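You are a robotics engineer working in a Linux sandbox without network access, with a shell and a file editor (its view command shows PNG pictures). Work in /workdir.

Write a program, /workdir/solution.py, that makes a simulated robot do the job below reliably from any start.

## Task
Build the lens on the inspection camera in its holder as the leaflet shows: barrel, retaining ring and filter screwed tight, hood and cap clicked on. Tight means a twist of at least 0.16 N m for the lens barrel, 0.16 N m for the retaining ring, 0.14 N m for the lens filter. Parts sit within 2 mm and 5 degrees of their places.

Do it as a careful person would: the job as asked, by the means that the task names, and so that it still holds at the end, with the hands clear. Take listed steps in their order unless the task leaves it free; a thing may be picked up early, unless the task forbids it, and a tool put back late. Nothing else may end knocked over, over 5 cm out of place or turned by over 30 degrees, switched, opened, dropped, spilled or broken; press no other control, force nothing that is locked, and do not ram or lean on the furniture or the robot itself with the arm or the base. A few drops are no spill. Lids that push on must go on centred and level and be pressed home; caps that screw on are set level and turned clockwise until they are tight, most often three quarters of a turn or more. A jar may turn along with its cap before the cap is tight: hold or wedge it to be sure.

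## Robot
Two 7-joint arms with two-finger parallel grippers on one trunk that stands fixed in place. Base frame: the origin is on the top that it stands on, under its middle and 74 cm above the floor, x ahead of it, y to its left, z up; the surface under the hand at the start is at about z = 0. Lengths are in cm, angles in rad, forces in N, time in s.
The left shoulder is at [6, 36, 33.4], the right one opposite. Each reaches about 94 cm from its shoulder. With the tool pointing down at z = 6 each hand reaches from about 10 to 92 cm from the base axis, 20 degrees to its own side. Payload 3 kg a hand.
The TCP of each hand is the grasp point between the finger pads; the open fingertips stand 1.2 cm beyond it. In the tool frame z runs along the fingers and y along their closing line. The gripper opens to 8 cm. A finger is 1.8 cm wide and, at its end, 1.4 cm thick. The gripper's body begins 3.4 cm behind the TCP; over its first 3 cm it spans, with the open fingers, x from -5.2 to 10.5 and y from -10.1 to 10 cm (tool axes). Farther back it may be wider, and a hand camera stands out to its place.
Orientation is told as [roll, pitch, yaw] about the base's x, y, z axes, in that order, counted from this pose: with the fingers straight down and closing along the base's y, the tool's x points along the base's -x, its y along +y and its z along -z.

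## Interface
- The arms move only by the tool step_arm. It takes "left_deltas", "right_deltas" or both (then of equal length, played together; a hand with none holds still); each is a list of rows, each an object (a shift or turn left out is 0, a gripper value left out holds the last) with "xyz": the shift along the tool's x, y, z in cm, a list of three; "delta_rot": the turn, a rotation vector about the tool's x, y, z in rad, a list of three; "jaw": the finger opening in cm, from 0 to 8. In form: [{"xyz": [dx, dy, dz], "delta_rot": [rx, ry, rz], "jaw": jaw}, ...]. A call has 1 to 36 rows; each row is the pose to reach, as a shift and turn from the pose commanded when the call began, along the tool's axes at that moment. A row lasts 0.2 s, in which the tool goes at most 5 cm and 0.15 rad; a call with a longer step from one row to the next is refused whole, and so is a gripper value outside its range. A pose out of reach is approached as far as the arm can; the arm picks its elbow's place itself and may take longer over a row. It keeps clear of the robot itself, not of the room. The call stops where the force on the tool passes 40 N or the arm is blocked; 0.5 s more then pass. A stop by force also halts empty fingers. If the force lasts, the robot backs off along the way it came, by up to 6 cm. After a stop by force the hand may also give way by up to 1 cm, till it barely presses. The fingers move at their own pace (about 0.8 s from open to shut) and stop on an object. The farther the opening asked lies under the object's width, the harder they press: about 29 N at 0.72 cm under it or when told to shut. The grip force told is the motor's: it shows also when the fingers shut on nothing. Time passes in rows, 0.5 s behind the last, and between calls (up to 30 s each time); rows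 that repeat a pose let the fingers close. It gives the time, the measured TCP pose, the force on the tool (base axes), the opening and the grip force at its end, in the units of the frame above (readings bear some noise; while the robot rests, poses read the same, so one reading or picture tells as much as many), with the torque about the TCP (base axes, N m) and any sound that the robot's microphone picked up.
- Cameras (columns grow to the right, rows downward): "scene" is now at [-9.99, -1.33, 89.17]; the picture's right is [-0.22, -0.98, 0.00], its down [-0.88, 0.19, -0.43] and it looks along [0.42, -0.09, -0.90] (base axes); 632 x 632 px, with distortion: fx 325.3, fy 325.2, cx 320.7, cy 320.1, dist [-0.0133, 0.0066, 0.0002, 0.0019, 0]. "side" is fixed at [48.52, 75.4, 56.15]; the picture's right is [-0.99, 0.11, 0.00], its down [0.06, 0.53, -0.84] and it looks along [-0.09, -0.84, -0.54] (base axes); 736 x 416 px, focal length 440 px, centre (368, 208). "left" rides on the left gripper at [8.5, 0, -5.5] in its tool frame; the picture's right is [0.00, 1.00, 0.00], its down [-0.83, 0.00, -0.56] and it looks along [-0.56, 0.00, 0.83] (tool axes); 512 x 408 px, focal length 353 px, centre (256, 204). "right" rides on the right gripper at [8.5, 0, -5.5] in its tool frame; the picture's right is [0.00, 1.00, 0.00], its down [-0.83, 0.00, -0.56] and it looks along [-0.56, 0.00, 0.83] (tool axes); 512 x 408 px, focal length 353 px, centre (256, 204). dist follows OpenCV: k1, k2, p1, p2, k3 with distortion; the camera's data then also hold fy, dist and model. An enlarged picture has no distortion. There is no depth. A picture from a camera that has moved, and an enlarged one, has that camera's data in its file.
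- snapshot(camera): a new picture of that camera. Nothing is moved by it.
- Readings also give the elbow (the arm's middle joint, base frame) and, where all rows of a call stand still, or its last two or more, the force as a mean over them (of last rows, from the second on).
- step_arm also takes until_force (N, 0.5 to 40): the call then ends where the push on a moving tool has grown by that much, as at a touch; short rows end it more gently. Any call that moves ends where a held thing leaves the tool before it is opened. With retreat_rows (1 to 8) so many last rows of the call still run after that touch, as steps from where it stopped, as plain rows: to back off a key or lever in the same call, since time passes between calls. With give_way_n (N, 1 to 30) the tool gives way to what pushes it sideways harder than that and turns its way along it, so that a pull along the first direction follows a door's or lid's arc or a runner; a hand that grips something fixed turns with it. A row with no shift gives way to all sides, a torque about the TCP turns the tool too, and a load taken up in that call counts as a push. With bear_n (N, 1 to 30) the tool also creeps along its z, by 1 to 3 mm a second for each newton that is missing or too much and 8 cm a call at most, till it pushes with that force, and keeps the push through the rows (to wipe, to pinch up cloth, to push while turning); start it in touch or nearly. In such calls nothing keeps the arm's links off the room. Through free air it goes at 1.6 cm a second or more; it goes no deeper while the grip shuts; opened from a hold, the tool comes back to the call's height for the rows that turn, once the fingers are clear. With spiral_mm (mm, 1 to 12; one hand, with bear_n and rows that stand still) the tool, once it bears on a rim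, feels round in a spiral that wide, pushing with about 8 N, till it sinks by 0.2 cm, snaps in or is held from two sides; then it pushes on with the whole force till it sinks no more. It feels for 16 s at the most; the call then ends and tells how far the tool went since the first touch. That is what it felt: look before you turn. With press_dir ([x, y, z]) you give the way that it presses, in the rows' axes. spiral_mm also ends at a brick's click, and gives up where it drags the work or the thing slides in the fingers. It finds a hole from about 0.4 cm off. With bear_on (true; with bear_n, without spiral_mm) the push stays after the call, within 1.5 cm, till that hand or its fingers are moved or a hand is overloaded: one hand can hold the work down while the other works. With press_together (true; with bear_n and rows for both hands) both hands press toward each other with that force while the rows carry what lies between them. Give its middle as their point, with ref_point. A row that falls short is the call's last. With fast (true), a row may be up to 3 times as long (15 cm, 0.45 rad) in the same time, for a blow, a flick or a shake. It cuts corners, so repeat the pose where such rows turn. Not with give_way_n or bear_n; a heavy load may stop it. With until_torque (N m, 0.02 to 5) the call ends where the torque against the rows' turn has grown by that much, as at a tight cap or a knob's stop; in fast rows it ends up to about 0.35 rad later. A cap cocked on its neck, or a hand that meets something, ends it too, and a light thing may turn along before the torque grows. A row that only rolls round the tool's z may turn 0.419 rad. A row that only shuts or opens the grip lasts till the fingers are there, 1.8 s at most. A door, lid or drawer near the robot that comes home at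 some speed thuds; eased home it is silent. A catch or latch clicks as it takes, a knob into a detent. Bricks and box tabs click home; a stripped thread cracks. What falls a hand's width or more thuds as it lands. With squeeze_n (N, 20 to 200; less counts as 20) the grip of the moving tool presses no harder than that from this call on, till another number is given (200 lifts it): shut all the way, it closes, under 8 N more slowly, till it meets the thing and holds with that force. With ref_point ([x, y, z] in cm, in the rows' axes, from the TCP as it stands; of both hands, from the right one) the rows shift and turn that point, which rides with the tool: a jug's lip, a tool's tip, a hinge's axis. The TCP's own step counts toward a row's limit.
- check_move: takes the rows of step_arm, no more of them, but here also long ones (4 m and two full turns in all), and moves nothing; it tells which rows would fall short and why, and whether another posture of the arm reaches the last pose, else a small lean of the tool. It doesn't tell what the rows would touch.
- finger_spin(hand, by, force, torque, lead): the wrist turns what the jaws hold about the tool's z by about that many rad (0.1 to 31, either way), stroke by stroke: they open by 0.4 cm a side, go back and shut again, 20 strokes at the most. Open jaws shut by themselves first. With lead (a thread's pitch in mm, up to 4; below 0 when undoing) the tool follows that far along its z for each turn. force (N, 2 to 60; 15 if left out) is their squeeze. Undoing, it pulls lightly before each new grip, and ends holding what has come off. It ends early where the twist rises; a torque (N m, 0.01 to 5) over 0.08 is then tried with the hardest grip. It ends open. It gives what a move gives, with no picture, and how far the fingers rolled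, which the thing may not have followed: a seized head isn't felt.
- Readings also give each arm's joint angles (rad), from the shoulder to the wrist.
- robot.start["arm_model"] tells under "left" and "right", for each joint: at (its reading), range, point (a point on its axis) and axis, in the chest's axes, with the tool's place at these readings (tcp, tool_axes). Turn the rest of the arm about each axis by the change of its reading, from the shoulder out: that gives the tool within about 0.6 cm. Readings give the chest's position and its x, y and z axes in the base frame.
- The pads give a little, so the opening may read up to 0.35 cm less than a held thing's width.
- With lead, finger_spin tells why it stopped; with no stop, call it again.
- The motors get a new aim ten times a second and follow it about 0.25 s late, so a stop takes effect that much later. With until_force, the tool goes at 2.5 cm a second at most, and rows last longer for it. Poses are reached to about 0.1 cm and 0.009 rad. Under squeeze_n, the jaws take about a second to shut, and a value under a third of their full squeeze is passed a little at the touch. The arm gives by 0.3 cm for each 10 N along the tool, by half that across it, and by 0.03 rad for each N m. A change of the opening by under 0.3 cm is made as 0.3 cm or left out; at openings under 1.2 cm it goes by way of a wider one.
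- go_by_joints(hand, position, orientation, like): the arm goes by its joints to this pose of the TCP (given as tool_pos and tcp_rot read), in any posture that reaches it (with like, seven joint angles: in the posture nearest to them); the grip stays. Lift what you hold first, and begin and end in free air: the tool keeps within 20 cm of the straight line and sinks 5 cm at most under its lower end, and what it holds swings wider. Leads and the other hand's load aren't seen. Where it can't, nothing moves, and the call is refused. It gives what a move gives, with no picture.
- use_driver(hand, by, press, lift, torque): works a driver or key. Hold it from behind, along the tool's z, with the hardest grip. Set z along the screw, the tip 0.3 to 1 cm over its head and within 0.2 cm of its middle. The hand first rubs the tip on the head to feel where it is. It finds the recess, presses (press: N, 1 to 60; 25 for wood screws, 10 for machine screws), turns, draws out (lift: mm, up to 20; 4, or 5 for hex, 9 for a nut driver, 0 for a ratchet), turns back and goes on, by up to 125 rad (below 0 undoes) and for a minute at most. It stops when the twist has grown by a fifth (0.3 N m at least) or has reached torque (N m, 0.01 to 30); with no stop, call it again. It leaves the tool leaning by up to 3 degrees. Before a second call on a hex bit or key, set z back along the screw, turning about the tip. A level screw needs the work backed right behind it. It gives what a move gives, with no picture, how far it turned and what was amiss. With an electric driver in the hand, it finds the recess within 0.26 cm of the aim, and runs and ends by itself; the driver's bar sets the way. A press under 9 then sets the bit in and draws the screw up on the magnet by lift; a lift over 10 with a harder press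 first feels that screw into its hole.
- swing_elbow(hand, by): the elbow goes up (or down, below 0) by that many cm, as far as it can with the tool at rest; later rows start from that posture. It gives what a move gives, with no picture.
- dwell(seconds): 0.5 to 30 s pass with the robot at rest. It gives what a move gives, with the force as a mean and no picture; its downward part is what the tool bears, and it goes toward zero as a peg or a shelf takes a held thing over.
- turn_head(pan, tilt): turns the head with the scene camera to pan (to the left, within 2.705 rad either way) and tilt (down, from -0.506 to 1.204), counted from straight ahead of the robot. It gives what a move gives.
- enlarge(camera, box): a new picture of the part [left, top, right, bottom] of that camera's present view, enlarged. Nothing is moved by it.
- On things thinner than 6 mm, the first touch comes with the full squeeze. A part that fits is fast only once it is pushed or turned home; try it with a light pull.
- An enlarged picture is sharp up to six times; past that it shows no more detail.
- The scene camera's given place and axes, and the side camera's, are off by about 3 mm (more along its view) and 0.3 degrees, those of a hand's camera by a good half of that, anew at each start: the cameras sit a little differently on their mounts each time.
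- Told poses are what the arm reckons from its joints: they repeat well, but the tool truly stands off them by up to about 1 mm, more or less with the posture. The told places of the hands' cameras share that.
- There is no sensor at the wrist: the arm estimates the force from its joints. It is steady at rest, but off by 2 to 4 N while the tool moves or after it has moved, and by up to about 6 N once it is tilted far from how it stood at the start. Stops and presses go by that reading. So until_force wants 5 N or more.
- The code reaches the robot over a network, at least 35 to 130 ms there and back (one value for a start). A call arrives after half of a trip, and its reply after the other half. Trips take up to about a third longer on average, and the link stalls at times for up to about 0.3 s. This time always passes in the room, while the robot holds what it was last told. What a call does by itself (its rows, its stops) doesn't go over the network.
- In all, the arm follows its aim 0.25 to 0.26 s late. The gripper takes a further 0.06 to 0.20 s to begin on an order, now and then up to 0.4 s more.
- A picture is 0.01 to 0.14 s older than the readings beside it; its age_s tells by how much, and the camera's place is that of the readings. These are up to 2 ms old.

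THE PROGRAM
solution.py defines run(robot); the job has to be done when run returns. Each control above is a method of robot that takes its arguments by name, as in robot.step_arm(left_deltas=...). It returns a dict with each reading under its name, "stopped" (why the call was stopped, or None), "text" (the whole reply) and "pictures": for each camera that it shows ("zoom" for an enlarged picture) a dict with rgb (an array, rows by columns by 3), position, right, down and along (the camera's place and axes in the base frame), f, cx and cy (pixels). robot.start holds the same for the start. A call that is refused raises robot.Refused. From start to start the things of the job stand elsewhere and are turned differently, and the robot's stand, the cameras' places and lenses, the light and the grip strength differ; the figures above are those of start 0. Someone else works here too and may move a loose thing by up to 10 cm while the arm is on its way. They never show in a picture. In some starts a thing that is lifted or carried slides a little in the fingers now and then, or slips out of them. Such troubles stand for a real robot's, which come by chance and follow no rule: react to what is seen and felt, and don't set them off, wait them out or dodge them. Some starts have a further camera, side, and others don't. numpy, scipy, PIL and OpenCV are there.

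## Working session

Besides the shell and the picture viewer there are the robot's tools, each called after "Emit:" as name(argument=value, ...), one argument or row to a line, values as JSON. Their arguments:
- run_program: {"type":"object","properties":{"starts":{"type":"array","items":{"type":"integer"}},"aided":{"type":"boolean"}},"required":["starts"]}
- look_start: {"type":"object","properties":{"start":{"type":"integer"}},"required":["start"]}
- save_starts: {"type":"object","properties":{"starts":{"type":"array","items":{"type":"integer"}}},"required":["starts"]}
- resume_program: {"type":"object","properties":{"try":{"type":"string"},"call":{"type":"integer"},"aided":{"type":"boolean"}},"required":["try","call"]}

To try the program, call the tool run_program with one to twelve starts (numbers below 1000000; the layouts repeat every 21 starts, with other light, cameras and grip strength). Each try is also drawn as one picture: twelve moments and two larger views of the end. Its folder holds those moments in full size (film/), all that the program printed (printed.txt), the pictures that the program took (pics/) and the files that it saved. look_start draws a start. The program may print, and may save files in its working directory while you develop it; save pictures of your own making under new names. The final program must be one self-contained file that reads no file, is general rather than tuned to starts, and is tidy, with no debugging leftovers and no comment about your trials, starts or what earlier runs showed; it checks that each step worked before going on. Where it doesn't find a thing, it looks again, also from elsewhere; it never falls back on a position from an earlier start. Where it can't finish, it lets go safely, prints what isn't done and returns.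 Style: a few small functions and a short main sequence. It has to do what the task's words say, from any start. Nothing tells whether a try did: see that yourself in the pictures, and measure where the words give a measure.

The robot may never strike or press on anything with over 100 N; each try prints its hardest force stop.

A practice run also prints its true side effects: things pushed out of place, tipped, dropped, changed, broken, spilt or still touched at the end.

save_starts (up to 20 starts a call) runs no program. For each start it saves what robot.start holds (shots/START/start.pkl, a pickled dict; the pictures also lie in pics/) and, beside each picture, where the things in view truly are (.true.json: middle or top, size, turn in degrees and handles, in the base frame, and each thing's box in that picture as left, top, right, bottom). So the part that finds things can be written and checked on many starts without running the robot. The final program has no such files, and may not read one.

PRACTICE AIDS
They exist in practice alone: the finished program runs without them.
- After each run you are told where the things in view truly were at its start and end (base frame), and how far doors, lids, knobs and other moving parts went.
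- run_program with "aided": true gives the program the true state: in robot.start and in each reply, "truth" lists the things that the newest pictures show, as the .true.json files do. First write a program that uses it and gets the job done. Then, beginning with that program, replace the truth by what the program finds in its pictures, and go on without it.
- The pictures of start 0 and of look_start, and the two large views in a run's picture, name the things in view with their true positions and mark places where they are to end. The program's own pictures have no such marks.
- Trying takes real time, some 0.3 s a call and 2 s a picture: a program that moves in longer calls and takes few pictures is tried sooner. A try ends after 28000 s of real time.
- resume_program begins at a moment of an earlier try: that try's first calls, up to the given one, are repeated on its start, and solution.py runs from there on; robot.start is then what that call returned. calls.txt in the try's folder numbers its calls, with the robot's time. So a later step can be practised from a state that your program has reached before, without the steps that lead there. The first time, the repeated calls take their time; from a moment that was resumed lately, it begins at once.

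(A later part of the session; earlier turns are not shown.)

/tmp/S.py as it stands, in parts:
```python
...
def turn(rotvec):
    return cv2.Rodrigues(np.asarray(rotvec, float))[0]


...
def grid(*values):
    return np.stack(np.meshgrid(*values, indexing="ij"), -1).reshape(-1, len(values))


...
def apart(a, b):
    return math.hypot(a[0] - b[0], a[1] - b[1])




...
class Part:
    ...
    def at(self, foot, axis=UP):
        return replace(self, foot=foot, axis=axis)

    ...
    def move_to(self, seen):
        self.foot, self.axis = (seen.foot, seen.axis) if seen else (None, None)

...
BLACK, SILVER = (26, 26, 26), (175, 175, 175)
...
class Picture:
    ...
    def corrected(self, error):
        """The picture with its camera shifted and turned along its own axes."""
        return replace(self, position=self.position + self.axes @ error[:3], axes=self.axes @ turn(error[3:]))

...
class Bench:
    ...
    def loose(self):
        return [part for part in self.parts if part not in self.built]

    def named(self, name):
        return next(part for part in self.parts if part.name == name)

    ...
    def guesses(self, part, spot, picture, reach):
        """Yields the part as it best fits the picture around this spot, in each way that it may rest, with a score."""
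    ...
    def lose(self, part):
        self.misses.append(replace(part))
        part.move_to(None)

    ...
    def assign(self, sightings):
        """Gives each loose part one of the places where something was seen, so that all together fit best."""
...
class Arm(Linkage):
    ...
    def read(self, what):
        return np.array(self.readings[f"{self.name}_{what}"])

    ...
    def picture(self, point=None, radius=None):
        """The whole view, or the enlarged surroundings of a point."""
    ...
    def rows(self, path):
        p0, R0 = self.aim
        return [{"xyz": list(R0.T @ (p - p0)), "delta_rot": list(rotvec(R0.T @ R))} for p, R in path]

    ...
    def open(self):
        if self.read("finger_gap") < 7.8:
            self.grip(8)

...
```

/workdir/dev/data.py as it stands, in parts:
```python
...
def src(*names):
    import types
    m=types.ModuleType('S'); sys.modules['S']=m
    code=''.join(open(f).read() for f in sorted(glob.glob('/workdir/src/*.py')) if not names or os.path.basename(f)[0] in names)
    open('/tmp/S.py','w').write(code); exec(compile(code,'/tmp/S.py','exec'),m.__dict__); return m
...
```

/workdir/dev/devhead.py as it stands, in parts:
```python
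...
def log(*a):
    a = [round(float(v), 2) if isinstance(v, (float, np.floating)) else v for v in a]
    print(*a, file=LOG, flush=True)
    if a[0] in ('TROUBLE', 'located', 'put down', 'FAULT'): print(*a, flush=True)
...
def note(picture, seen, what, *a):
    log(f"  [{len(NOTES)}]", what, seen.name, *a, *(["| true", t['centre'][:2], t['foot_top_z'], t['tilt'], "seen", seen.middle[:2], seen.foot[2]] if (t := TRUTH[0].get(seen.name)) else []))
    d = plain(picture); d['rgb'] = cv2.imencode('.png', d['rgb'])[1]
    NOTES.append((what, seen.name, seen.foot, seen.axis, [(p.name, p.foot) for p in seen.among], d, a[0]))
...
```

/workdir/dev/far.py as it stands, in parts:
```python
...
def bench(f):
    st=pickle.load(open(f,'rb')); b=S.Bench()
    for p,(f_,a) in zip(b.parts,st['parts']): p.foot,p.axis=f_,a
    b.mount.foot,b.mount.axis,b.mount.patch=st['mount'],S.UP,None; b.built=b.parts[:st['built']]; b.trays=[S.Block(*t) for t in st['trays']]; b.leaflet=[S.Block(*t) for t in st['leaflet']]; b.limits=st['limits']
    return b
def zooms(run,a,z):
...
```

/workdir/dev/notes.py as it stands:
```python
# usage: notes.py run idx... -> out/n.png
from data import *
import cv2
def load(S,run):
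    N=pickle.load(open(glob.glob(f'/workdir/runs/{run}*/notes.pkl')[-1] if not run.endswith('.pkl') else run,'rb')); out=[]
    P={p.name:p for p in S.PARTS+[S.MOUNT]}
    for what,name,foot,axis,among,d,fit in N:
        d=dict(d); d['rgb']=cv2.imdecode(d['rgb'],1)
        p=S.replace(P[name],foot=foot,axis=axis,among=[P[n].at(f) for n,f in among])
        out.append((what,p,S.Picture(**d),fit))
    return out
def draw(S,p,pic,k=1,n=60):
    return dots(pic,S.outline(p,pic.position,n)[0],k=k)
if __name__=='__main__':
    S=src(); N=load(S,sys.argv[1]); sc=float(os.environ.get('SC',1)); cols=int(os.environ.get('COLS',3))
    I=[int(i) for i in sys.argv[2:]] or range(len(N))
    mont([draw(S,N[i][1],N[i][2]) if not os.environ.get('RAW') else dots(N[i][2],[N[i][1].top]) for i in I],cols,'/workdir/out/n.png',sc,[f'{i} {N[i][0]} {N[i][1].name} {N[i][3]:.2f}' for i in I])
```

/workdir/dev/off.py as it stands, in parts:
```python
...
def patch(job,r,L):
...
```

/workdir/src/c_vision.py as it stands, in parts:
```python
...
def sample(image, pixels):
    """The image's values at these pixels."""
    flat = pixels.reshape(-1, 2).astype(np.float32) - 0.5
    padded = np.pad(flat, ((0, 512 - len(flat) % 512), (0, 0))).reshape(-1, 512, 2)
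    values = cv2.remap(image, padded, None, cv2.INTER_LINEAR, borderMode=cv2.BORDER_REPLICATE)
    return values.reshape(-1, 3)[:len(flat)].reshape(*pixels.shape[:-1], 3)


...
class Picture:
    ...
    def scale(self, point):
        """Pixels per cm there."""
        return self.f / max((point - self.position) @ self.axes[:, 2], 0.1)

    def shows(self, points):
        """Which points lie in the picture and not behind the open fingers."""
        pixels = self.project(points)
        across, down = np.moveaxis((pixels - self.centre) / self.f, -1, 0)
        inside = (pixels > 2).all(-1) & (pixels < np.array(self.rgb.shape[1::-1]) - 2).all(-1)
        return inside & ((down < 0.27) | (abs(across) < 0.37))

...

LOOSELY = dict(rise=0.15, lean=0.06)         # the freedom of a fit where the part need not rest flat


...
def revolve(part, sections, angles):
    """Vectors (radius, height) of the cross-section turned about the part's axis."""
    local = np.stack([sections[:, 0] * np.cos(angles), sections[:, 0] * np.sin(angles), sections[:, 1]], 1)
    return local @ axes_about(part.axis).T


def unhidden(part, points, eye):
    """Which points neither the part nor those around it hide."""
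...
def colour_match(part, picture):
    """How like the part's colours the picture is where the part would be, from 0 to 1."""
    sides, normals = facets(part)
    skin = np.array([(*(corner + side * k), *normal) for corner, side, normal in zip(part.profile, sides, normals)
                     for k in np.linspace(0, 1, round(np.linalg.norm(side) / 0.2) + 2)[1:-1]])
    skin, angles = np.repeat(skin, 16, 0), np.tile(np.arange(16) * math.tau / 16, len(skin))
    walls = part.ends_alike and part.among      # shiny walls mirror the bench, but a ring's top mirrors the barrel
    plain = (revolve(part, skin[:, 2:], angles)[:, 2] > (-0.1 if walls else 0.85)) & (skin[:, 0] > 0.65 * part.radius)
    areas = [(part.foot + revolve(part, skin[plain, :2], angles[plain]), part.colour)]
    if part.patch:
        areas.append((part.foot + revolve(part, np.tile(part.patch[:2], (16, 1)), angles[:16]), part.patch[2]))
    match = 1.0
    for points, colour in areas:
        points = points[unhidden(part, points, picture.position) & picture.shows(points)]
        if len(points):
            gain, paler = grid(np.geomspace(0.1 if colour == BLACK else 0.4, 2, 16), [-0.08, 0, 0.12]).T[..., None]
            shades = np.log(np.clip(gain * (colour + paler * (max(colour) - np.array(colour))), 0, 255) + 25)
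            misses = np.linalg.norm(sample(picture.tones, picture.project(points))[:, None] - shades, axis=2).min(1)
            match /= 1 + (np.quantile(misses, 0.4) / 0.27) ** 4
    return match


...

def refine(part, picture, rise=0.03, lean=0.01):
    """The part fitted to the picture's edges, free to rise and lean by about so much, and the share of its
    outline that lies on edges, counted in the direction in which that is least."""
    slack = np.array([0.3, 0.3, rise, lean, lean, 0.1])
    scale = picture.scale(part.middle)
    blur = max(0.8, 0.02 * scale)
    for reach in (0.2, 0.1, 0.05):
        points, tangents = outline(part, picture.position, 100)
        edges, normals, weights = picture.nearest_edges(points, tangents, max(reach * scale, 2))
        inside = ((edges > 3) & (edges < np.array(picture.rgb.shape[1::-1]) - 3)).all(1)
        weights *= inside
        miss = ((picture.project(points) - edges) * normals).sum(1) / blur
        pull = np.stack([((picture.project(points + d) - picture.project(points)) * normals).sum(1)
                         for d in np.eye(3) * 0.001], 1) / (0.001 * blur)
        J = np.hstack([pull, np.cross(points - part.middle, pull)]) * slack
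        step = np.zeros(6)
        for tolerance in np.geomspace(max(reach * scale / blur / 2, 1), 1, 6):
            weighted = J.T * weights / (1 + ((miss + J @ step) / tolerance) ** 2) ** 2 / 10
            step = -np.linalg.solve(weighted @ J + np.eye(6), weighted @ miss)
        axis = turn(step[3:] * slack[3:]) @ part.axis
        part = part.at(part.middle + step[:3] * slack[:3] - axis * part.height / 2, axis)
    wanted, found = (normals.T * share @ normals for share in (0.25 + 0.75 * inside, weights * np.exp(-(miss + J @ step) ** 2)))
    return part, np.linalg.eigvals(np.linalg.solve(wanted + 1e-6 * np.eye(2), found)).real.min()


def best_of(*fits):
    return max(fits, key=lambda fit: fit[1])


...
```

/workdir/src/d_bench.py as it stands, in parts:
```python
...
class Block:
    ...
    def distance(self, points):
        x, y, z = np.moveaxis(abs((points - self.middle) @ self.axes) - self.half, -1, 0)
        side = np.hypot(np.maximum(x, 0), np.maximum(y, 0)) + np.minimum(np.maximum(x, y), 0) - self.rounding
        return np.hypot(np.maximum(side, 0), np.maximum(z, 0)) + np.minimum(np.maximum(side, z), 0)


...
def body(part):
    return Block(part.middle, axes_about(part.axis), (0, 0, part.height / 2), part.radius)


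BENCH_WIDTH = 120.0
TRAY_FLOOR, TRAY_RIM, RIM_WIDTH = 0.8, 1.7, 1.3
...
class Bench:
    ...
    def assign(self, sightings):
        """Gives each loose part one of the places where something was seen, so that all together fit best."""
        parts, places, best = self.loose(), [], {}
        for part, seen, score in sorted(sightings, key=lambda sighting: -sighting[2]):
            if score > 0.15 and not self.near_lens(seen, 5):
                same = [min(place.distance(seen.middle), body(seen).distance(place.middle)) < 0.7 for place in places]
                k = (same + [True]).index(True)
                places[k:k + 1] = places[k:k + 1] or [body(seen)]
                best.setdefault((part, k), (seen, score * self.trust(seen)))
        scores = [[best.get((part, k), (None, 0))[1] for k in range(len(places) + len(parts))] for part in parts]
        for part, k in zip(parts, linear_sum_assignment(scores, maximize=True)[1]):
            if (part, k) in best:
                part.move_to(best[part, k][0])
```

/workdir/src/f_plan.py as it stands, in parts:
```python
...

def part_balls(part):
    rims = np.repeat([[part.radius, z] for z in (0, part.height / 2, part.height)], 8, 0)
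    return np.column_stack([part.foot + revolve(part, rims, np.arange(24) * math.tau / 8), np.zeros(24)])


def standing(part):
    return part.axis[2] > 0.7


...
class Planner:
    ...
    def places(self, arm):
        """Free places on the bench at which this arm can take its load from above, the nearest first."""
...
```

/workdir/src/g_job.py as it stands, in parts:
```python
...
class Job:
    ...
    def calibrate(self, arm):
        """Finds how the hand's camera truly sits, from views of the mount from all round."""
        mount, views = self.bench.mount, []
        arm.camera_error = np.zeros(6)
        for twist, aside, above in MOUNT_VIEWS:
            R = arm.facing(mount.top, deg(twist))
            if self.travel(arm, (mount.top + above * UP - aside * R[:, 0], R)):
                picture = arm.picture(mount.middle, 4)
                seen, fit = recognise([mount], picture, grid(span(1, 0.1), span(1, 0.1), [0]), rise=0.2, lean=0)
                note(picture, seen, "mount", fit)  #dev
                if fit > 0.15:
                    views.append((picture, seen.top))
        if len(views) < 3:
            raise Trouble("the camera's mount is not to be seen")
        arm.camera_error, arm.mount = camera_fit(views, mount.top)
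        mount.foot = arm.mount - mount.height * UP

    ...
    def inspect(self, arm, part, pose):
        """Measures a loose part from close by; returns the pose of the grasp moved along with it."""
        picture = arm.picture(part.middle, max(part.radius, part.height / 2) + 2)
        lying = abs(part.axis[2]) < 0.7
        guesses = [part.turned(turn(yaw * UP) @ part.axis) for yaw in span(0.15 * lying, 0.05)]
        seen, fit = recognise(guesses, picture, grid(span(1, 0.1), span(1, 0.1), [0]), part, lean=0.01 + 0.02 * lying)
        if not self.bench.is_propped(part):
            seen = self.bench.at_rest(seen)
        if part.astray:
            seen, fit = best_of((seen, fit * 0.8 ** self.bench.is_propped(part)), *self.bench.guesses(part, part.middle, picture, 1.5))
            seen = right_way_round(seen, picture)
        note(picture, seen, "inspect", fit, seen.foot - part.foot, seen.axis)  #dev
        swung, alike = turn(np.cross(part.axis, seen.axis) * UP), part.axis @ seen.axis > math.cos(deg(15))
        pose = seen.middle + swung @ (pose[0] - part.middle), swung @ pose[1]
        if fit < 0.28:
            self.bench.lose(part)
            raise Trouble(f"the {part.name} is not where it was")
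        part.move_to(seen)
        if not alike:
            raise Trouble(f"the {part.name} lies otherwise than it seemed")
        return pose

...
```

```bash
cd /workdir; cp -r src old/src_v8; python3 - <<'E'
p='src/c_vision.py'; s=open(p).read()
s=s.replace('''LOOSELY = dict(rise=0.15, lean=0.06)         # the freedom of a fit where the part need not rest flat
''','''LOOSELY = dict(rise=0.15, lean=0.06, swell=0)       # the freedom of a fit where the part need not rest flat
TRAY_TINT = np.array([0.15, -0.4, -0.48])           # how bare metal changes its colour where it mirrors a tray
''')
old=s[s.index("    areas = [(part.foot"):s.index("            misses = np.linalg.norm(sample(picture.tones")]
new='''    areas = [(part.foot + revolve(part, skin[plain, :2], angles[plain]), part.colour, 0.3)]
    if part.patch:
        areas.append((part.foot + revolve(part, np.tile(part.patch[:2], (16, 1)), angles[:16]), part.patch[2], 0.9))
    match = 1.0
    for points, colour, mirror in areas:
        points = points[unhidden(part, points, picture.position) & picture.shows(points)]
        if len(points):
            gain, share = grid(np.geomspace(0.1 if colour == BLACK else 0.4, 2, 16), [-0.67, 0, 0.5, 1]).T[..., None]
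            change = mirror * TRAY_TINT * colour * share.clip(0) if colour == SILVER else 0.12 * (max(colour) - np.array(colour)) * share
            shades = np.log(np.clip(gain * (colour + change), 0, 255) + 25)
'''
s=s.replace(old,new)
old=s[s.index("def refine("):s.index("    scale = picture.scale(part.middle)\n    blur")]
new='''def refine(part, picture, rise=0.03, lean=0.01, swell=0.01):
    """The part fitted to the picture's edges, free to rise, lean and seem larger by about so much, and the share of its
    outline that lies on edges, counted in the direction in which that is least."""
    slack = np.array([0.3, 0.3, rise, lean, lean, 0.1, swell])
'''
s=s.replace(old,new)
s=s.replace('''        J = np.hstack([pull, np.cross(points - part.middle, pull)]) * slack
        step = np.zeros(6)
''','''        J = np.column_stack([pull, np.cross(points - part.middle, pull), ((points - part.middle) * pull).sum(1)]) * slack
        step = np.zeros(7)
''')
s=s.replace("weighted @ J + np.eye(6), weighted @ miss","weighted @ J + np.eye(7), weighted @ miss")
s=s.replace("axis = turn(step[3:] * slack[3:]) @ part.axis","axis = turn((step * slack)[3:6]) @ part.axis")
open(p,'w').write(s)
p='src/g_job.py'; s=open(p).read()
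s=s.replace("[0]), rise=0.2, lean=0)","[0]), rise=0.2, lean=0, swell=0)")
open(p,'w').write(s)
p='src/f_plan.py'; s=open(p).read()
old=s[s.index("def part_balls(part):"):s.index("def standing(part):")]
s=s.replace(old,'')
open(p,'w').write(s)
p='src/d_bench.py'; t=open(p).read()
t=t.replace('''BENCH_WIDTH = 120.0''',old+'''def collide(one, other):
    """Whether both parts would have to be in the same place."""
    return any(body(a).distance(b.middle) < 0.7 or body(a).distance(part_balls(b)[:, :3]).min() < -0.7
               for a, b in ((one, other), (other, one)))


BENCH_WIDTH = 120.0''')
t=t.replace('''                same = [min(place.distance(seen.middle), body(seen).distance(place.middle)) < 0.7 for place in places]
                k = (same + [True]).index(True)
                places[k:k + 1] = places[k:k + 1] or [body(seen)]
''','''                k = next((k for k, place in enumerate(places) if collide(place, seen)), len(places))
                places[k:k + 1] = places[k:k + 1] or [seen]
''')
open(p,'w').write(t)
E
cd dev; cat > t47.py <<'E'
from notes import *
S=src(); old=pickle.load(open('/tmp/rows.pkl','rb')); rows=[]; cache={}
for r in old:
    if r[6] not in cache: cache={r[6]:load(S,r[6])}
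    what,p,pic,fit=cache[r[6]][r[7]]
    q0,g0=S.refine(p,pic,swell=0); q,g=S.refine(p,pic); c=S.colour_match(p,pic)
    rows.append((*r,round(float(g),2),round(float(c),2),round(float(g*c),2),round(float(np.linalg.norm(q.middle-q0.middle)),3)))
for what in('inspect','seat','top','held'):
    R=sorted([r for r in rows if r[0]==what],key=lambda r:r[3]*r[4]*r[5]); print(what,len(R),'shift',np.quantile([r[-1] for r in R if r[2]>0.3],[.5,.9,.99,1]),'gain',np.quantile([r[-2]-r[3]*r[4]*r[5] for r in R if r[2]>0.3],[0,.1,.5,.9,1]))
    for r in R[:45 if what=='inspect' else 24 if what=='seat' else 5]: print('  ',*r[1:9],'->',*r[9:])
E
python3 t47.py
```

```text
inspect 592 shift [0.02 0.06 0.11 0.14] gain [-0.19 -0.01  0.    0.05  0.35]
   lens barrel 0.0 0.14 0.01 0.04 045_start35 57 -0.2 -> 0.14 0.01 0.0 0.004
   lens barrel 0.0 0.09 0.02 0.05 045_start35 69 1.0 -> 0.09 0.02 0.0 0.005
   lens barrel 0.0 0.13 0.02 0.04 045_start35 65 -0.1 -> 0.13 0.01 0.0 0.013
   second lens cell 0.0 0.06 0.03 1.0 045_start33 38 1.0 -> 0.06 0.03 0.0 0.002
   aperture stop 0.0 0.1 0.03 1.0 042_start25 37 0.0 -> 0.1 0.03 0.0 0.002
   lens hood 0.0 0.16 0.04 1.0 042_start25 103 1.0 -> 0.16 0.04 0.01 0.007
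   dust cap 0.01 0.07 0.12 1.0 044_start32 95 1.0 -> 0.07 0.12 0.01 0.005
   long spacer 0.02 0.1 0.2 1.0 041_start23 43 -0.0 -> 0.1 0.61 0.06 0.001
   aperture stop 0.04 0.07 0.56 1.0 044_start31 32 1.0 -> 0.07 0.56 0.04 0.001
   lens barrel 0.06 0.1 0.98 0.56 045_start36 56 -0.0 -> 0.1 0.81 0.08 0.002
   lens barrel 0.08 0.09 0.97 1.0 044_start30 55 -0.0 -> 0.09 0.97 0.09 0.001
   scale ring 0.06 0.09 1.0 1.0 041_start21 76 0.7 -> 0.09 1.0 0.09 0.003
   lens barrel 0.09 0.12 0.95 0.82 045_start36 62 1.0 -> 0.12 0.83 0.1 0.003
   scale ring 0.12 0.11 1.0 1.0 041_start21 77 0.7 -> 0.11 1.0 0.11 0.004
   long spacer 0.12 0.12 1.0 1.0 041_start21 42 1.0 -> 0.12 1.0 0.12 0.0
   lens barrel 0.19 0.35 1.0 0.41 045_start35 62 1.0 -> 0.53 0.99 0.52 0.038
   scale ring 0.16 0.17 1.0 1.0 041_start21 81 0.7 -> 0.17 1.0 0.17 0.003
   scale ring 0.23 0.18 1.0 1.0 041_start21 79 0.5 -> 0.18 1.0 0.18 0.001
   scale ring 0.18 0.19 1.0 1.0 041_start21 78 0.8 -> 0.19 1.0 0.19 0.006
   lens barrel 0.32 0.42 0.99 0.49 045_start35 59 -0.0 -> 0.32 0.97 0.31 0.092
   lens barrel 0.21 0.75 0.99 0.32 045_start36 61 1.0 -> 0.75 0.99 0.74 0.085
   lens barrel 0.27 0.33 0.99 0.74 045_start35 56 -0.0 -> 0.19 0.99 0.19 0.098
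   lens barrel 0.24 0.25 0.98 0.99 045_start35 63 -0.0 -> 0.26 0.98 0.25 0.023
   lens barrel 0.24 0.5 0.99 0.5 045_start36 55 -0.0 -> 0.57 0.98 0.56 0.068
   lens barrel 0.21 0.27 0.98 0.99 045_start35 64 0.1 -> 0.27 0.97 0.26 0.001
   scale ring 0.23 0.27 1.0 1.0 041_start21 80 0.6 -> 0.28 1.0 0.28 0.002
   lens barrel 0.29 0.51 0.99 0.56 045_start36 57 -0.0 -> 0.57 0.99 0.56 0.075
   third lens cell 0.33 0.29 0.98 1.0 040_start0 63 1.0 -> 0.33 0.99 0.33 0.013
   lens barrel 0.29 0.37 0.99 0.78 045_start35 55 -0.0 -> 0.31 0.98 0.3 0.09
   third lens cell 0.45 0.29 0.99 1.0 040_start0 51 -0.3 -> 0.29 0.99 0.29 0.001
   lens filter 0.34 0.64 0.5 1.0 042_start26 82 1.0 -> 0.64 0.76 0.49 0.007
   lens barrel 0.33 0.51 0.99 0.66 045_start36 58 -0.0 -> 0.52 0.98 0.51 0.086
   third lens cell 0.42 0.35 0.97 1.0 040_start0 54 -1.0 -> 0.39 0.97 0.38 0.016
   iris ring 0.38 0.34 1.0 1.0 041_start21 62 1.0 -> 0.31 1.0 0.31 0.015
   aperture stop 0.51 0.34 1.0 1.0 045_start35 32 1.0 -> 0.44 1.0 0.44 0.027
   third lens cell 0.55 0.36 0.99 1.0 040_start0 58 0.0 -> 0.36 0.99 0.35 0.002
   lens barrel 0.37 0.38 0.98 0.97 045_start35 58 -0.0 -> 0.4 0.97 0.39 0.12
   lens barrel 0.36 0.73 0.99 0.53 045_start36 69 1.0 -> 0.74 0.98 0.73 0.069
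   lens barrel 0.4 0.4 1.0 1.0 044_start29 51 -0.0 -> 0.41 1.0 0.4 0.049
   lens barrel 0.41 0.41 1.0 0.98 045_start35 51 -0.0 -> 0.32 0.99 0.32 0.049
   third lens cell 0.41 0.43 0.95 1.0 040_start0 55 -1.0 -> 0.43 0.95 0.41 0.009
   retaining ring 0.46 0.41 1.0 1.0 045_start36 90 1.0 -> 0.43 1.0 0.43 0.059
   lens barrel 0.42 0.43 1.0 0.96 042_start24 55 1.0 -> 0.62 0.99 0.61 0.075
   retaining ring 0.43 0.42 0.99 1.0 045_start36 89 1.0 -> 0.46 0.99 0.45 0.041
   retaining ring 0.44 0.42 1.0 1.0 041_start23 94 1.0 -> 0.42 1.0 0.42 0.056
seat 216 shift [0.   0.   0.01 0.03] gain [-0.03 -0.01  0.    0.01  0.14]
   lens barrel 0.0 0.19 0.02 1.0 044_start29 56 1.0 -> 0.18 0.02 0.0 0.005
   lens barrel 0.0 0.16 0.03 1.0 044_start29 58 1.0 -> 0.17 0.03 0.01 0.005
   lens barrel 0.02 0.17 0.12 1.0 044_start29 59 1.0 -> 0.17 0.1 0.02 0.011
   lens barrel 0.02 0.23 0.1 1.0 044_start29 55 1.0 -> 0.23 0.08 0.02 0.001
   lens barrel 0.03 0.23 0.14 1.0 045_start36 67 1.0 -> 0.23 0.08 0.02 0.005
   lens barrel 0.04 0.2 0.17 1.0 045_start36 68 1.0 -> 0.21 0.08 0.02 0.011
   lens barrel 0.05 0.24 0.22 1.0 045_start36 64 1.0 -> 0.24 0.2 0.05 0.003
   lens barrel 0.06 0.21 0.29 1.0 044_start29 54 1.0 -> 0.21 0.27 0.06 0.005
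   lens barrel 0.1 0.22 0.44 1.0 044_start29 57 1.0 -> 0.22 0.42 0.09 0.002
   lens barrel 0.11 0.22 0.5 1.0 045_start36 63 1.0 -> 0.22 0.07 0.01 0.003
   lens barrel 0.15 0.24 0.58 1.0 045_start35 67 1.0 -> 0.25 0.23 0.06 0.003
   lens barrel 0.15 0.2 0.72 1.0 045_start36 66 1.0 -> 0.2 0.17 0.03 0.005
   lens barrel 0.17 0.27 0.64 1.0 045_start35 66 1.0 -> 0.27 0.14 0.04 0.006
   lens barrel 0.19 0.19 0.97 1.0 045_start36 65 1.0 -> 0.19 0.94 0.18 0.005
   lens barrel 0.22 0.27 0.8 1.0 045_start35 68 1.0 -> 0.27 0.43 0.12 0.003
   iris ring 0.17 0.37 1.0 1.0 041_start21 71 1.0 -> 0.37 1.0 0.37 0.021
   scale ring 0.24 0.38 0.99 1.0 042_start26 70 1.0 -> 0.38 0.99 0.38 0.003
   iris ring 0.2 0.43 0.89 1.0 041_start21 70 1.0 -> 0.41 0.89 0.36 0.02
   scale ring 0.37 0.39 0.99 1.0 042_start24 73 1.0 -> 0.39 0.99 0.38 0.001
   scale ring 0.41 0.39 0.99 1.0 042_start26 68 1.0 -> 0.4 0.99 0.4 0.007
   lens barrel 0.46 0.46 1.0 1.0 042_start24 59 1.0 -> 0.46 1.0 0.46 0.001
   scale ring 0.34 0.48 0.96 1.0 042_start26 71 1.0 -> 0.47 0.99 0.47 0.014
   retaining ring 0.49 0.59 0.83 1.0 042_start26 81 1.0 -> 0.59 0.83 0.49 0.004
   short spacer 0.58 0.49 1.0 1.0 040_start0 39 1.0 -> 0.49 1.0 0.49 0.003
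top 202 shift [0.02 0.05 0.08 0.1 ] gain [-0.83 -0.03  0.    0.02  0.14]
   lens barrel 0.41 0.48 1.0 1.0 042_start24 83 1.0 -> 0.49 0.98 0.48 0.047
   lens barrel 0.45 0.49 1.0 1.0 045_start36 92 1.0 -> 0.5 1.0 0.49 0.03
   lens filter 0.44 0.58 0.85 1.0 045_start36 106 1.0 -> 0.64 0.99 0.63 0.028
   third lens cell 0.48 0.5 1.0 1.0 042_start26 42 1.0 -> 0.46 1.0 0.46 0.018
   lens barrel 0.38 0.51 0.99 1.0 042_start24 78 1.0 -> 0.54 0.98 0.53 0.052
held 370 shift [0.01 0.02 0.03 0.04] gain [-0.18 -0.01  0.    0.02  0.21]
   lens barrel 0.02 0.38 0.99 0.06 045_start36 59 -0.0 -> 0.39 0.95 0.37 0.04
   lens barrel 0.06 0.51 0.96 0.13 045_start36 54 -0.0 -> 0.52 0.95 0.49 0.0
   third lens cell 0.24 0.4 0.44 1.0 040_start0 53 -1.0 -> 0.4 0.44 0.18 0.003
   lens barrel 0.08 0.18 1.0 1.0 041_start23 61 -0.2 -> 0.18 1.0 0.18 0.005
   lens barrel 0.04 0.23 0.95 1.0 041_start23 62 -1.0 -> 0.24 0.95 0.23 0.001
```

```bash
cd /workdir; python3 - <<'E'
p='src/c_vision.py'; s=open(p).read(); o=open('old/src_v8/c_vision.py').read()
a,b='def refine(','def best_of('
s=s.replace(s[s.index(a):s.index(b)],o[o.index(a):o.index(b)]).replace("lean=0.06, swell=0)       #","lean=0.06)                #")
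open(p,'w').write(s)
p='src/g_job.py'; s=open(p).read()
s=s.replace("rise=0.2, lean=0, swell=0)","rise=0.2, lean=0)")
open(p,'w').write(s)
E
cd dev; cat > t48.py <<'E'
from notes import *
import re,collections
S=src(); D=[]
for f in sorted(glob.glob('/workdir/runs/04[1-9]_*/notes.pkl')):
    N=load(S,f); arm={}; cur=None
    for l in open(f.replace('notes.pkl','log.txt')):
        m=re.match(r'take .* (left|right) twist',l)
        if m: cur=m[1]
        m=re.match(r'  \[(\d+)\]',l)
        if m: arm[int(m[1])]=cur
    for i,(what,p,pic,fit) in enumerate(N):
        if what=='inspect' and fit>0.18 and not(p.name=='lens barrel' and i in(63,64) and '35' in f):
            q=p
            for _ in range(3): q,g=S.refine(q,pic,rise=0.3,lean=0.01)
            if g>0.4: D.append((f.split('/')[-2],arm.get(i),p.name+('' if p.axis[2]>.7 else ' lying'),float((q.middle-p.middle)[2]),float(g),float(S.refine(p,pic)[1])))
pickle.dump(D,open('/tmp/D.pkl','wb'))
by=collections.defaultdict(list)
for d in D: by[d[2]].append(d[3])
med={k:np.median(v) for k,v in by.items()}
for k,v in by.items(): print(f'{k:25s}',len(v),np.quantile(v,[.1,.5,.9]))
by=collections.defaultdict(list)
for d in D: by[d[:2]].append(d[3]-med[d[2]])
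for k,v in by.items(): print(k,len(v),np.quantile(v,[.2,.5,.8]))
E
python3 t48.py
```

```text
rear lens cell            34 [-0.09 -0.03  0.03]
short spacer              44 [-0.08  0.01  0.08]
second lens cell          32 [-0.05 -0.02  0.01]
aperture stop             39 [-0.17 -0.09 -0.  ]
third lens cell           30 [-0.11 -0.03  0.  ]
long spacer               37 [-0.01  0.04  0.07]
front lens cell           32 [-0.08 -0.01  0.02]
lens barrel lying         43 [-0.23 -0.09 -0.03]
lens barrel               50 [-0.16 -0.07 -0.03]
iris ring                 29 [-0.04  0.01  0.05]
scale ring                28 [0.05 0.09 0.11]
focus ring                22 [0.03 0.06 0.1 ]
retaining ring            24 [-0.16 -0.12 -0.03]
lens filter               26 [-0.06 -0.02  0.03]
lens hood                 27 [-0.06 -0.03 -0.  ]
dust cap                  31 [-0.06 -0.02  0.01]
('041_start21', 'left') 11 [-0.02  0.    0.04]
('041_start21', 'right') 17 [-0.05 -0.01  0.02]
('041_start23', 'left') 30 [-0.05 -0.02  0.02]
('041_start23', 'right') 12 [-0.03 -0.02  0.01]
('042_start24', 'left') 24 [-0.02 -0.    0.04]
('042_start24', 'right') 12 [-0.09 -0.05  0.03]
('042_start25', 'left') 21 [-0.03 -0.    0.01]
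('042_start25', 'right') 24 [-0.04  0.    0.01]
('042_start26', 'right') 20 [-0.03  0.01  0.02]
('042_start26', 'left') 16 [-0.02 -0.    0.02]
('042_start27', 'left') 26 [-0.01  0.    0.04]
('042_start27', 'right') 14 [-0.01  0.02  0.04]
('044_start29', 'left') 14 [-0.    0.03  0.04]
('044_start29', 'right') 4 [-0.08 -0.03  0.02]
('044_start30', 'left') 24 [-0.03  0.01  0.03]
('044_start30', 'right') 12 [-0.02 -0.01  0.02]
('044_start31', 'left') 14 [-0.03 -0.    0.03]
('044_start31', 'right') 47 [-0.01  0.01  0.04]
('044_start32', 'left') 19 [-0.05 -0.02 -0.  ]
('044_start32', 'right') 18 [0.   0.02 0.04]
('045_start33', 'right') 26 [-0.09 -0.02  0.01]
('045_start33', 'left') 20 [-0.02  0.    0.02]
('045_start34', 'left') 24 [-0.02  0.01  0.06]
('045_start34', 'right') 16 [0.01 0.02 0.05]
('045_start35', 'left') 12 [-0.08 -0.03  0.01]
('045_start35', 'right') 11 [-0.16 -0.13 -0.08]
('045_start36', 'left') 22 [-0.06 -0.    0.04]
('045_start36', 'right') 18 [-0.03 -0.01 -0.  ]
```

```bash
cd /workdir; python3 - <<'E'
p='src/g_job.py'; s=open(p).read()
s=s.replace('''        note(picture, seen, "inspect", fit, seen.foot - part.foot, seen.axis)  #dev
''','''        fit = max(fit, refine(seen, picture, rise=0.3)[1] * colour_match(seen, picture))    # its distance may be a little off
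        note(picture, seen, "inspect", fit, seen.foot - part.foot, seen.axis)  #dev
''')
open(p,'w').write(s)
E
ls runs/045_start35 runs/045_start35/pics | head -40; ls runs/045_start35/pics | wc -l; cat runs/045_start35/pics/$(ls runs/045_start35/pics | grep zoom.json | sed -n 100p); grep -n -c . runs/045_start35/calls.txt; sed -n 745,765p runs/045_start35/calls.txt | cut -c1-150; ls dev/far.py; cat dev/far.py
```

```text
runs/045_start35:
calls.txt
film
film.png
log.txt
notes.pkl
pics
printed.txt
solution.py
state_0.pkl
state_1.pkl
state_2.pkl
state_3.pkl
state_4.pkl
state_5.pkl
state_6.pkl
state_7.pkl
state_end.pkl

runs/045_start35/pics:
000_left.json
000_left.png
000_right.json
000_right.png
000_scene.json
000_scene.png
000_side.json
000_side.png
008_left.json
008_left.png
011_left.json
011_left.png
014_left.json
014_left.png
018_left.json
018_left.png
021_left.json
021_left.png
024_left.json
024_left.png
1146
{"position": [29.05, -10.89, 38.0], "right": [0.0003, 1.0, -0.0048], "down": [0.991, -0.001, -0.134], "along": [-0.134, -0.0047, -0.991], "f": 1050.9, "cx": 410.8, "cy": 562.7, "age_s": 0.036}1327
745 1203.1 s step_arm
746 1203.2 s enlarge
747 1204.6 s check_move
748 1206.8 s go_by_joints
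749 1208.7 s go_by_joints
750 1208.8 s snapshot
751 1209.0 s enlarge
752 1214.3 s enlarge
753 1219.7 s enlarge
754 1225.0 s enlarge
755 1230.1 s enlarge
756 1235.5 s check_move
757 1236.9 s go_by_joints
758 1237.0 s snapshot
759 1237.2 s enlarge
760 1246.2 s enlarge
761 1254.1 s enlarge
762 1259.0 s enlarge
763 1264.4 s enlarge
764 1269.1 s enlarge
765 1273.9 s enlarge
dev/far.py
from notes import *
import json, cv2, re
S=src()
def bench(f):
    st=pickle.load(open(f,'rb')); b=S.Bench()
    for p,(f_,a) in zip(b.parts,st['parts']): p.foot,p.axis=f_,a
    b.mount.foot,b.mount.axis,b.mount.patch=st['mount'],S.UP,None; b.built=b.parts[:st['built']]; b.trays=[S.Block(*t) for t in st['trays']]; b.leaflet=[S.Block(*t) for t in st['leaflet']]; b.limits=st['limits']
    return b
def zooms(run,a,z):
    out=[]
    for f in glob.glob(f'/workdir/runs/{run}*/pics/*_zoom.json'):
        k=int(os.path.basename(f).split('_')[0])
        if a<=k<=z:
            d=json.load(open(f))
            if d['position'][2]<30: continue
            pic=S.Picture(np.array(d['position']),np.stack([d['right'],d['down'],d['along']],1),d['f'],(d['cx'],d['cy']),cv2.imread(f[:-4]+'png')[...,::-1].copy())
            ray=pic.axes@[(256-d['cx'])/d['f'],(204-d['cy'])/d['f'],1]; spot=pic.position+ray*(1.5-pic.position[2])/ray[2]
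            out.append((k,pic,spot))
    return sorted(out,key=lambda o:o[0])
```

```bash
cd /workdir/dev; cat > t49.py <<'E'
from far import *
S.log=lambda *a:None
run,a,z,true=sys.argv[1],int(sys.argv[2]),int(sys.argv[3]),np.array(eval(sys.argv[4]))
b=bench(f'/workdir/runs/{run}/state_7.pkl'); st=pickle.load(open(f'/workdir/runs/{run}/state_7.pkl','rb'))
part=b.named('lens barrel'); part.move_to(part.at(np.r_[true,0])); b.lose(part); part.astray=True; sight=[]; t0=time.time()
for k,pic,spot in zooms(run,a,z):
    pic=pic.corrected(st['arms'][int(pic.position[1]<0)][0])
    for p in b.loose():
        G=list(b.guesses(p,spot,pic,4)); sight+=[(p,*g) for g in G]
        if p is part:
            g=max(G,key=lambda g:g[1])
            if g[1]>0.15 or S.apart(spot,true)<5: print(k,spot,g[0].middle,g[0].axis,round(g[1],2))
b.assign(sight); print('->',part.foot is not None and part.middle,time.time()-t0)
E
(python3 t49.py 045_start35 747 858 '[36,-25.9]' > /tmp/a.txt 2>&1 & python3 t49.py 045_start36 713 824 '[32,14]' > /tmp/b.txt 2>&1; wait); cat /tmp/a.txt /tmp/b.txt
```

```text
814 [ 38.56 -27.87   1.5 ] [ 36.12 -25.98   4.9 ] [0. 0. 1.] 0.42
822 [31.62 -2.14  1.5 ] [31.38 -1.4   3.49] [ 0.02 -0.98 -0.19] 0.22
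823 [31.84  1.49  1.5 ] [31.47 -1.    2.66] [ 0.03 -0.99 -0.16] 0.23
825 [ 38.42 -28.06   1.5 ] [ 36.14 -25.96   4.9 ] [0. 0. 1.] 0.42
826 [ 40.22 -22.27   1.5 ] [ 36.13 -25.96   4.9 ] [0. 0. 1.] 0.41
834 [31.61 -2.01  1.5 ] [31.49 -0.97  2.24] [ 0.02 -1.   -0.04] 0.16
845 [ 20.13 -44.61   1.5 ] [ 20.86 -42.23   4.1 ] [0. 0. 1.] 0.22
850 [ 49.17 -38.63   1.5 ] [ 45.08 -38.09   3.34] [ 0.96  0.21 -0.17] 0.2
-> [ 36.14 -25.96   4.9 ] 162.3083460330963
779 [36.37 13.8   1.5 ] [36.37 13.8   4.9 ] [0. 0. 1.] 0.0
780 [40.73 -3.37  1.5 ] [38.78 -7.28  4.1 ] [0. 0. 1.] 0.15
786 [33.25 -6.16  1.5 ] [31.   -9.71  2.01] [-1.    0.01  0.02] 0.24
787 [33.42 13.76  1.5 ] [32.05 13.99  4.9 ] [0. 0. 1.] 0.66
788 [40.67 -3.52  1.5 ] [39.08 -7.16  4.1 ] [0. 0. 1.] 0.21
795 [27.89 -5.93  1.5 ] [31.18 -9.58  2.24] [-1.   -0.02 -0.04] 0.3
-> [39.08 -7.16  4.1 ] 95.34575510025024
```

```bash
cd /workdir/dev; cat >> t49.py <<'E'
pickle.dump([(p.name,s.foot,s.axis,sc) for p,s,sc in sight],open(f'/tmp/sight_{run}.pkl','wb'))
for p in b.loose(): print(p.name,p.middle,[(s.middle,round(sc,2)) for q,s,sc in sorted(sight,key=lambda x:-x[2]) if q is p and sc>.15][:7])
print([(m.name,m.middle) for m in b.misses])
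E
python3 t49.py 045_start36 713 824 '[32,14]' | sed 's/array//g; s/np.float64//g' | cut -c1-330
```

```text
779 [36.37 13.8   1.5 ] [36.37 13.8   4.9 ] [0. 0. 1.] 0.0
780 [40.73 -3.37  1.5 ] [38.78 -7.28  4.1 ] [0. 0. 1.] 0.15
786 [33.25 -6.16  1.5 ] [31.   -9.71  2.01] [-1.    0.01  0.02] 0.24
787 [33.42 13.76  1.5 ] [32.05 13.99  4.9 ] [0. 0. 1.] 0.66
788 [40.67 -3.52  1.5 ] [39.08 -7.16  4.1 ] [0. 0. 1.] 0.21
795 [27.89 -5.93  1.5 ] [31.18 -9.58  2.24] [-1.   -0.02 -0.04] 0.3
-> [39.08 -7.16  4.1 ] 88.524334192276
lens barrel [39.08 -7.16  4.1 ] [(([32.05, 13.99,  4.9 ]), (0.66)), (([31.18, -9.58,  2.24]), (0.3)), (([31.07, -9.32,  2.39]), (0.3)), (([31.  , -9.71,  2.01]), (0.24)), (([39.08, -7.16,  4.1 ]), (0.21)), (([31.02, -9.6 ,  2.24]), (0.21)), (([38.78, -7.28,  4.1 ]), (0.15))]
iris ring [32.1  14.02  1.5 ] [(([32.1 , 14.02,  1.5 ]), (0.51)), (([33.24, 14.6 ,  1.5 ]), (0.39)), (([ 41.53, -11.91,   0.7 ]), (0.35))]
scale ring [ 35.9  -62.17   0.6 ] []
focus ring [ 41.5  -11.87   1.8 ] [(([ 41.5 , -11.87,   1.8 ]), (0.75)), (([32.82, 14.52,  2.6 ]), (0.48)), (([32.51, 14.45,  2.6 ]), (0.46))]
retaining ring [ 32.31 -41.96   1.8 ] [(([14.3,  3.5,  1. ]), (0.16))]
lens filter [ 52.16 -47.47   0.7 ] []
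lens hood [ 25.65 -32.13   2.1 ] [(([ 41.55, -11.94,   1.3 ]), (0.3))]
dust cap [12.97  3.13  0.65] [(([12.97,  3.13,  0.65]), (0.78)), (([12.97,  3.12,  0.65]), (0.78))]
[('lens barrel', ([32. , 14. ,  4.1]))]
```

```bash
cd /workdir; grep -n -A42 'take dust cap' runs/045_start34/log.txt | cut -c1-260 | head -50; grep -n -E '^take|^put|TROUBLE' runs/045_start33/log.txt | cut -c1-150
```

```text
226:take dust cap left twist 1.34 z [-0.51 -0.43 -0.74] jaw 6.78 awkward 4.47 [26.62 20.49  2.84]
227-  [98] inspect dust cap 0.83 [ 0.32 -0.06  0.  ] [0. 0. 1.] | true [26.6, 20.1] [0.8, 2.1] 0 seen [26.55 20.1 ] 0.8
228-  [99] inspect dust cap 0.89 [ 0.06 -0.01  0.  ] [0. 0. 1.] | true [26.6, 20.1] [0.8, 2.1] 0 seen [26.61 20.1 ] 0.8
229-  down [-0.   -0.   -0.03]
230-  gap 5.2 23.4
231-  [100] held dust cap 0.75 [-0.03  0.01 -0.01] [-0.3  -0.23 -0.27] | free 0.91 [-0.42  0.01  0.01] [12.59 -0.06 16.33] gap 5.2 | true [26.6, 20.1] [3.3, 4.6] 0 seen [26.58 20.11] 3.27
232-  [101] held dust cap 0.67 [ 0.01 -0.01  0.01] [0.16 0.6  0.15] | free 0.88 [-0.38  0.01  0.05] [12.17 -0.75 15.54] gap 5.2 | true [34.0, 24.0] [2.8, 4.1] 0 seen [34.02 24.06] 2.76
233-put down 0.0 [-0.81  0.34 -0.47] [34.94 23.62  3.38] axis [0. 0. 1.] fall 0.45
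234-   ! 744 step_arm stopped in row 3 (left hand): touch
235-  set [0.04 0.03 0.82]
236-TROUBLE 744 Trouble('something is in the way of the dust cap')
237-  [102] held dust cap 0.7 [-0.04 -0.04  0.04] [-0.57  0.67 -1.04] | free 0.81 [-0.02 -0.06  0.01] [0.07 1.86 0.15] gap 5.2 | true [34.1, 24.0] [3.9, 7.0] 20 seen [34. 24.] 4.41
238-  [103] held dust cap 0.53 [ 0.11  0.02 -0.17] [0.28 0.61 0.52] | free 0.88 [-0.06  0.02 -0.14] [0.85 0.4  1.65] gap 5.16 | true [34.1, 24.3] [2.5, 5.8] 20 seen [34.05 24.15] 3.41
239-put down 1.54 [-0.34 -0.81 -0.47] [34.34 24.92  3.38] axis [-0. -0.  1.] fall 0.44
240-  set [0.03 0.01 0.03]
241:take dust cap left twist -0.12 z [ 0.  0. -1.] jaw 6.78 awkward 0.0 [34.  24.   2.7]
242-  [104] inspect dust cap 0.73 [ 0.06 -0.14  0.  ] [0. 0. 1.] | true [33.9, 23.9] [0.8, 2.1] 0 seen [34.06 23.86] 0.8
243-  [105] inspect dust cap 0.72 [-0.04 -0.01  0.  ] [0. 0. 1.] | true [33.9, 23.9] [0.8, 2.1] 0 seen [34.02 23.85] 0.8
244-  down [ 0.06  0.01 -0.02]
245-  gap 5.16 23.5
246-  refused [44.07  4.37 17.15] [ 0.42  0.06  0.33  2.54  1.19  0.25 -1.43]
247-  [106] held dust cap 0.62 [ 0.04 -0.03  0.04] [-0.05 -0.1   0.  ] | free 0.63 [ 0.01 -0.04  0.06] [ 0.24 -0.14  0.  ] gap 5.12 | true [31.8, 2.4] [18.0, 19.4] 0 seen [31.73  2.5 ] 18.07
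248-  [107] top lens hood 0.67 [ 0.02 -0.01 -0.  ] | true [30.8, 7.2] [14.1, 16.7] 0 seen [30.77  7.27] 14.05
249-   ! 785 step_arm stopped in row 7 (left hand): touch
250-  lowered [-0.01 -0.09  0.17] [ 0.1 -0.1  2.8] gap 5.12
251-  [108] seat dust cap 0.81 [-0.01 -0.06  0.04] [-0.07  0.1 ] | true [30.8, 7.2] [16.4, 17.7] 0 seen [30.74  7.22] 16.36
252-   ~ 792 heard: snap
253-   ! 792 step_arm stopped in row 24 (left hand): touch
254-  press [0.06 0.05 0.07] [ 1.2 -0.6  3.2] True
255-STATE 15 call 793 clock 1293.2
256-STATE end call 793 clock 1293.2
17:take rear lens cell right twist -0.03 z [ 0.  0. -1.] jaw 4.8 awkward 0.0 [33.78 34.27  2.6 ]
28:take short spacer right twist -0.76 z [-0.2   0.24 -0.95] jaw 4.8 awkward 3.63 [ 9.66 21.18  1.87]
35:put down -0.52 [-0.11  0.29 -0.95] [13.99 19.95  1.86] axis [ 0. -0.  1.] fall 0
45:take short spacer right twist -0.49 z [-0.06  0.16 -0.98] jaw 4.8 awkward 3.35 [14.   20.    1.79]
52:put down -0.52 [-0.06  0.16 -0.99] [13.98 20.02  1.8 ] axis [0. 0. 1.] fall 0
62:take short spacer right twist -0.49 z [-0.06  0.16 -0.98] jaw 4.8 awkward 3.35 [14.   20.    1.79]
69:put down -0.52 [-0.07  0.17 -0.98] [14.02 20.    1.77] axis [-0. -0.  1.] fall 0
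78:take short spacer right twist -0.49 z [-0.06  0.16 -0.98] jaw 4.8 awkward 3.35 [14.   20.    1.79]
85:put down -0.52 [-0.06  0.16 -0.98] [14.02 19.97  1.82] axis [0. 0. 1.] fall 0
87:TROUBLE 396 Trouble('the short spacer cannot be taken from above')
95:take short spacer right twist -0.18 z [ 0.  0. -1.] jaw 8 awkward 0.0 [15.95 20.    1.8 ]
105:take second lens cell left twist 0.01 z [ 0.  0. -1.] jaw 4.8 awkward 0.0 [25.62 52.3   1.8 ]
107:TROUBLE 461 Trouble('the second lens cell is not where it was')
112:take second lens cell left twist -0.82 z [ 0.  0. -1.] jaw 4.8 awkward 0.0 [30.73 54.68  1.8 ]
124:take aperture stop left twist -0.34 z [ 0.  0. -1.] jaw 4.8 awkward 0.0 [49.75 35.48  1.8 ]
135:take third lens cell left twist 0.4 z [ 0.  0. -1.] jaw 8 awkward 0.0 [27.61 38.61  2.6 ]
146:take long spacer left twist -0.09 z [ 0.  0. -1.] jaw 4.8 awkward 0.0 [48.77 47.39  1.8 ]
156:take front lens cell left twist 0.17 z [-0.54  0.   -0.84] jaw 4.8 awkward 4.15 [25.16 32.65  2.75]
163:put down 0.0 [-0.52  0.15 -0.84] [34.02 27.97  2.83] axis [-0.  0.  1.] fall 0
166:take front lens cell left twist -0.07 z [ 0.  0. -1.] jaw 4.8 awkward 0.0 [34.  28.   2.6]
178:take lens barrel right twist 1.5 z [-0.09  0.24 -0.97] jaw 6.18 awkward 5.85 [ 35.73 -27.7    3.11]
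185:put down -0.0 [-0.23 -0.08 -0.97] [ 32.33 -26.61   3.19] axis [ 0.94  0.33 -0.04] fall 0
188:take lens barrel right twist -3.14 z [-0.24 -0.09 -0.97] jaw 6.18 awkward 2.93 [ 35.98 -25.3    2.95]
195:put down -2.62 [ 0.9  -0.37 -0.23] [ 49.87 -29.89   6.22] axis [ 0. -0.  1.] fall 0
197:take lens barrel right twist -0.04 z [ 0.  0. -1.] jaw 6.18 awkward 0.0 [ 50.  -30.    7.2]
211:take iris ring left twist 0.14 z [ 0.  0. -1.] jaw 6.2 awkward 0.0 [40.69  8.76  1.9 ]
221:take scale ring right twist -0.08 z [ 0.  0. -1.] jaw 6.1 awkward 0.0 [ 34.64 -15.75   2.5 ]
231:take focus ring right twist -0.03 z [ 0.  0. -1.] jaw 6.22 awkward 0.0 [24.94 -5.17  3.8 ]
241:take retaining ring right twist -0.15 z [ 0.  0. -1.] jaw 6.18 awkward 0.0 [ 48.26 -19.56   1.7 ]
255:take lens filter left twist -0.96 z [-0.13 -0.11 -0.98] jaw 6.18 awkward 3.35 [ 11.13 -20.7    1.59]
262:put down 0.0 [ 0.07 -0.16 -0.98] [ 29.91 -19.81   2.45] axis [0. 0. 1.] fall 0
265:take lens filter left twist -0.06 z [ 0.  0. -1.] jaw 6.18 awkward 0.0 [ 30.   -20.     2.25]
279:take lens hood right twist 0.22 z [ 0.  0. -1.] jaw 6.8 awkward 0.0 [36.8  -7.89  3.4 ]
293:take dust cap left twist 0.77 z [ 0.  0. -1.] jaw 6.78 awkward 0.0 [14.79  5.02  1.9 ]
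```

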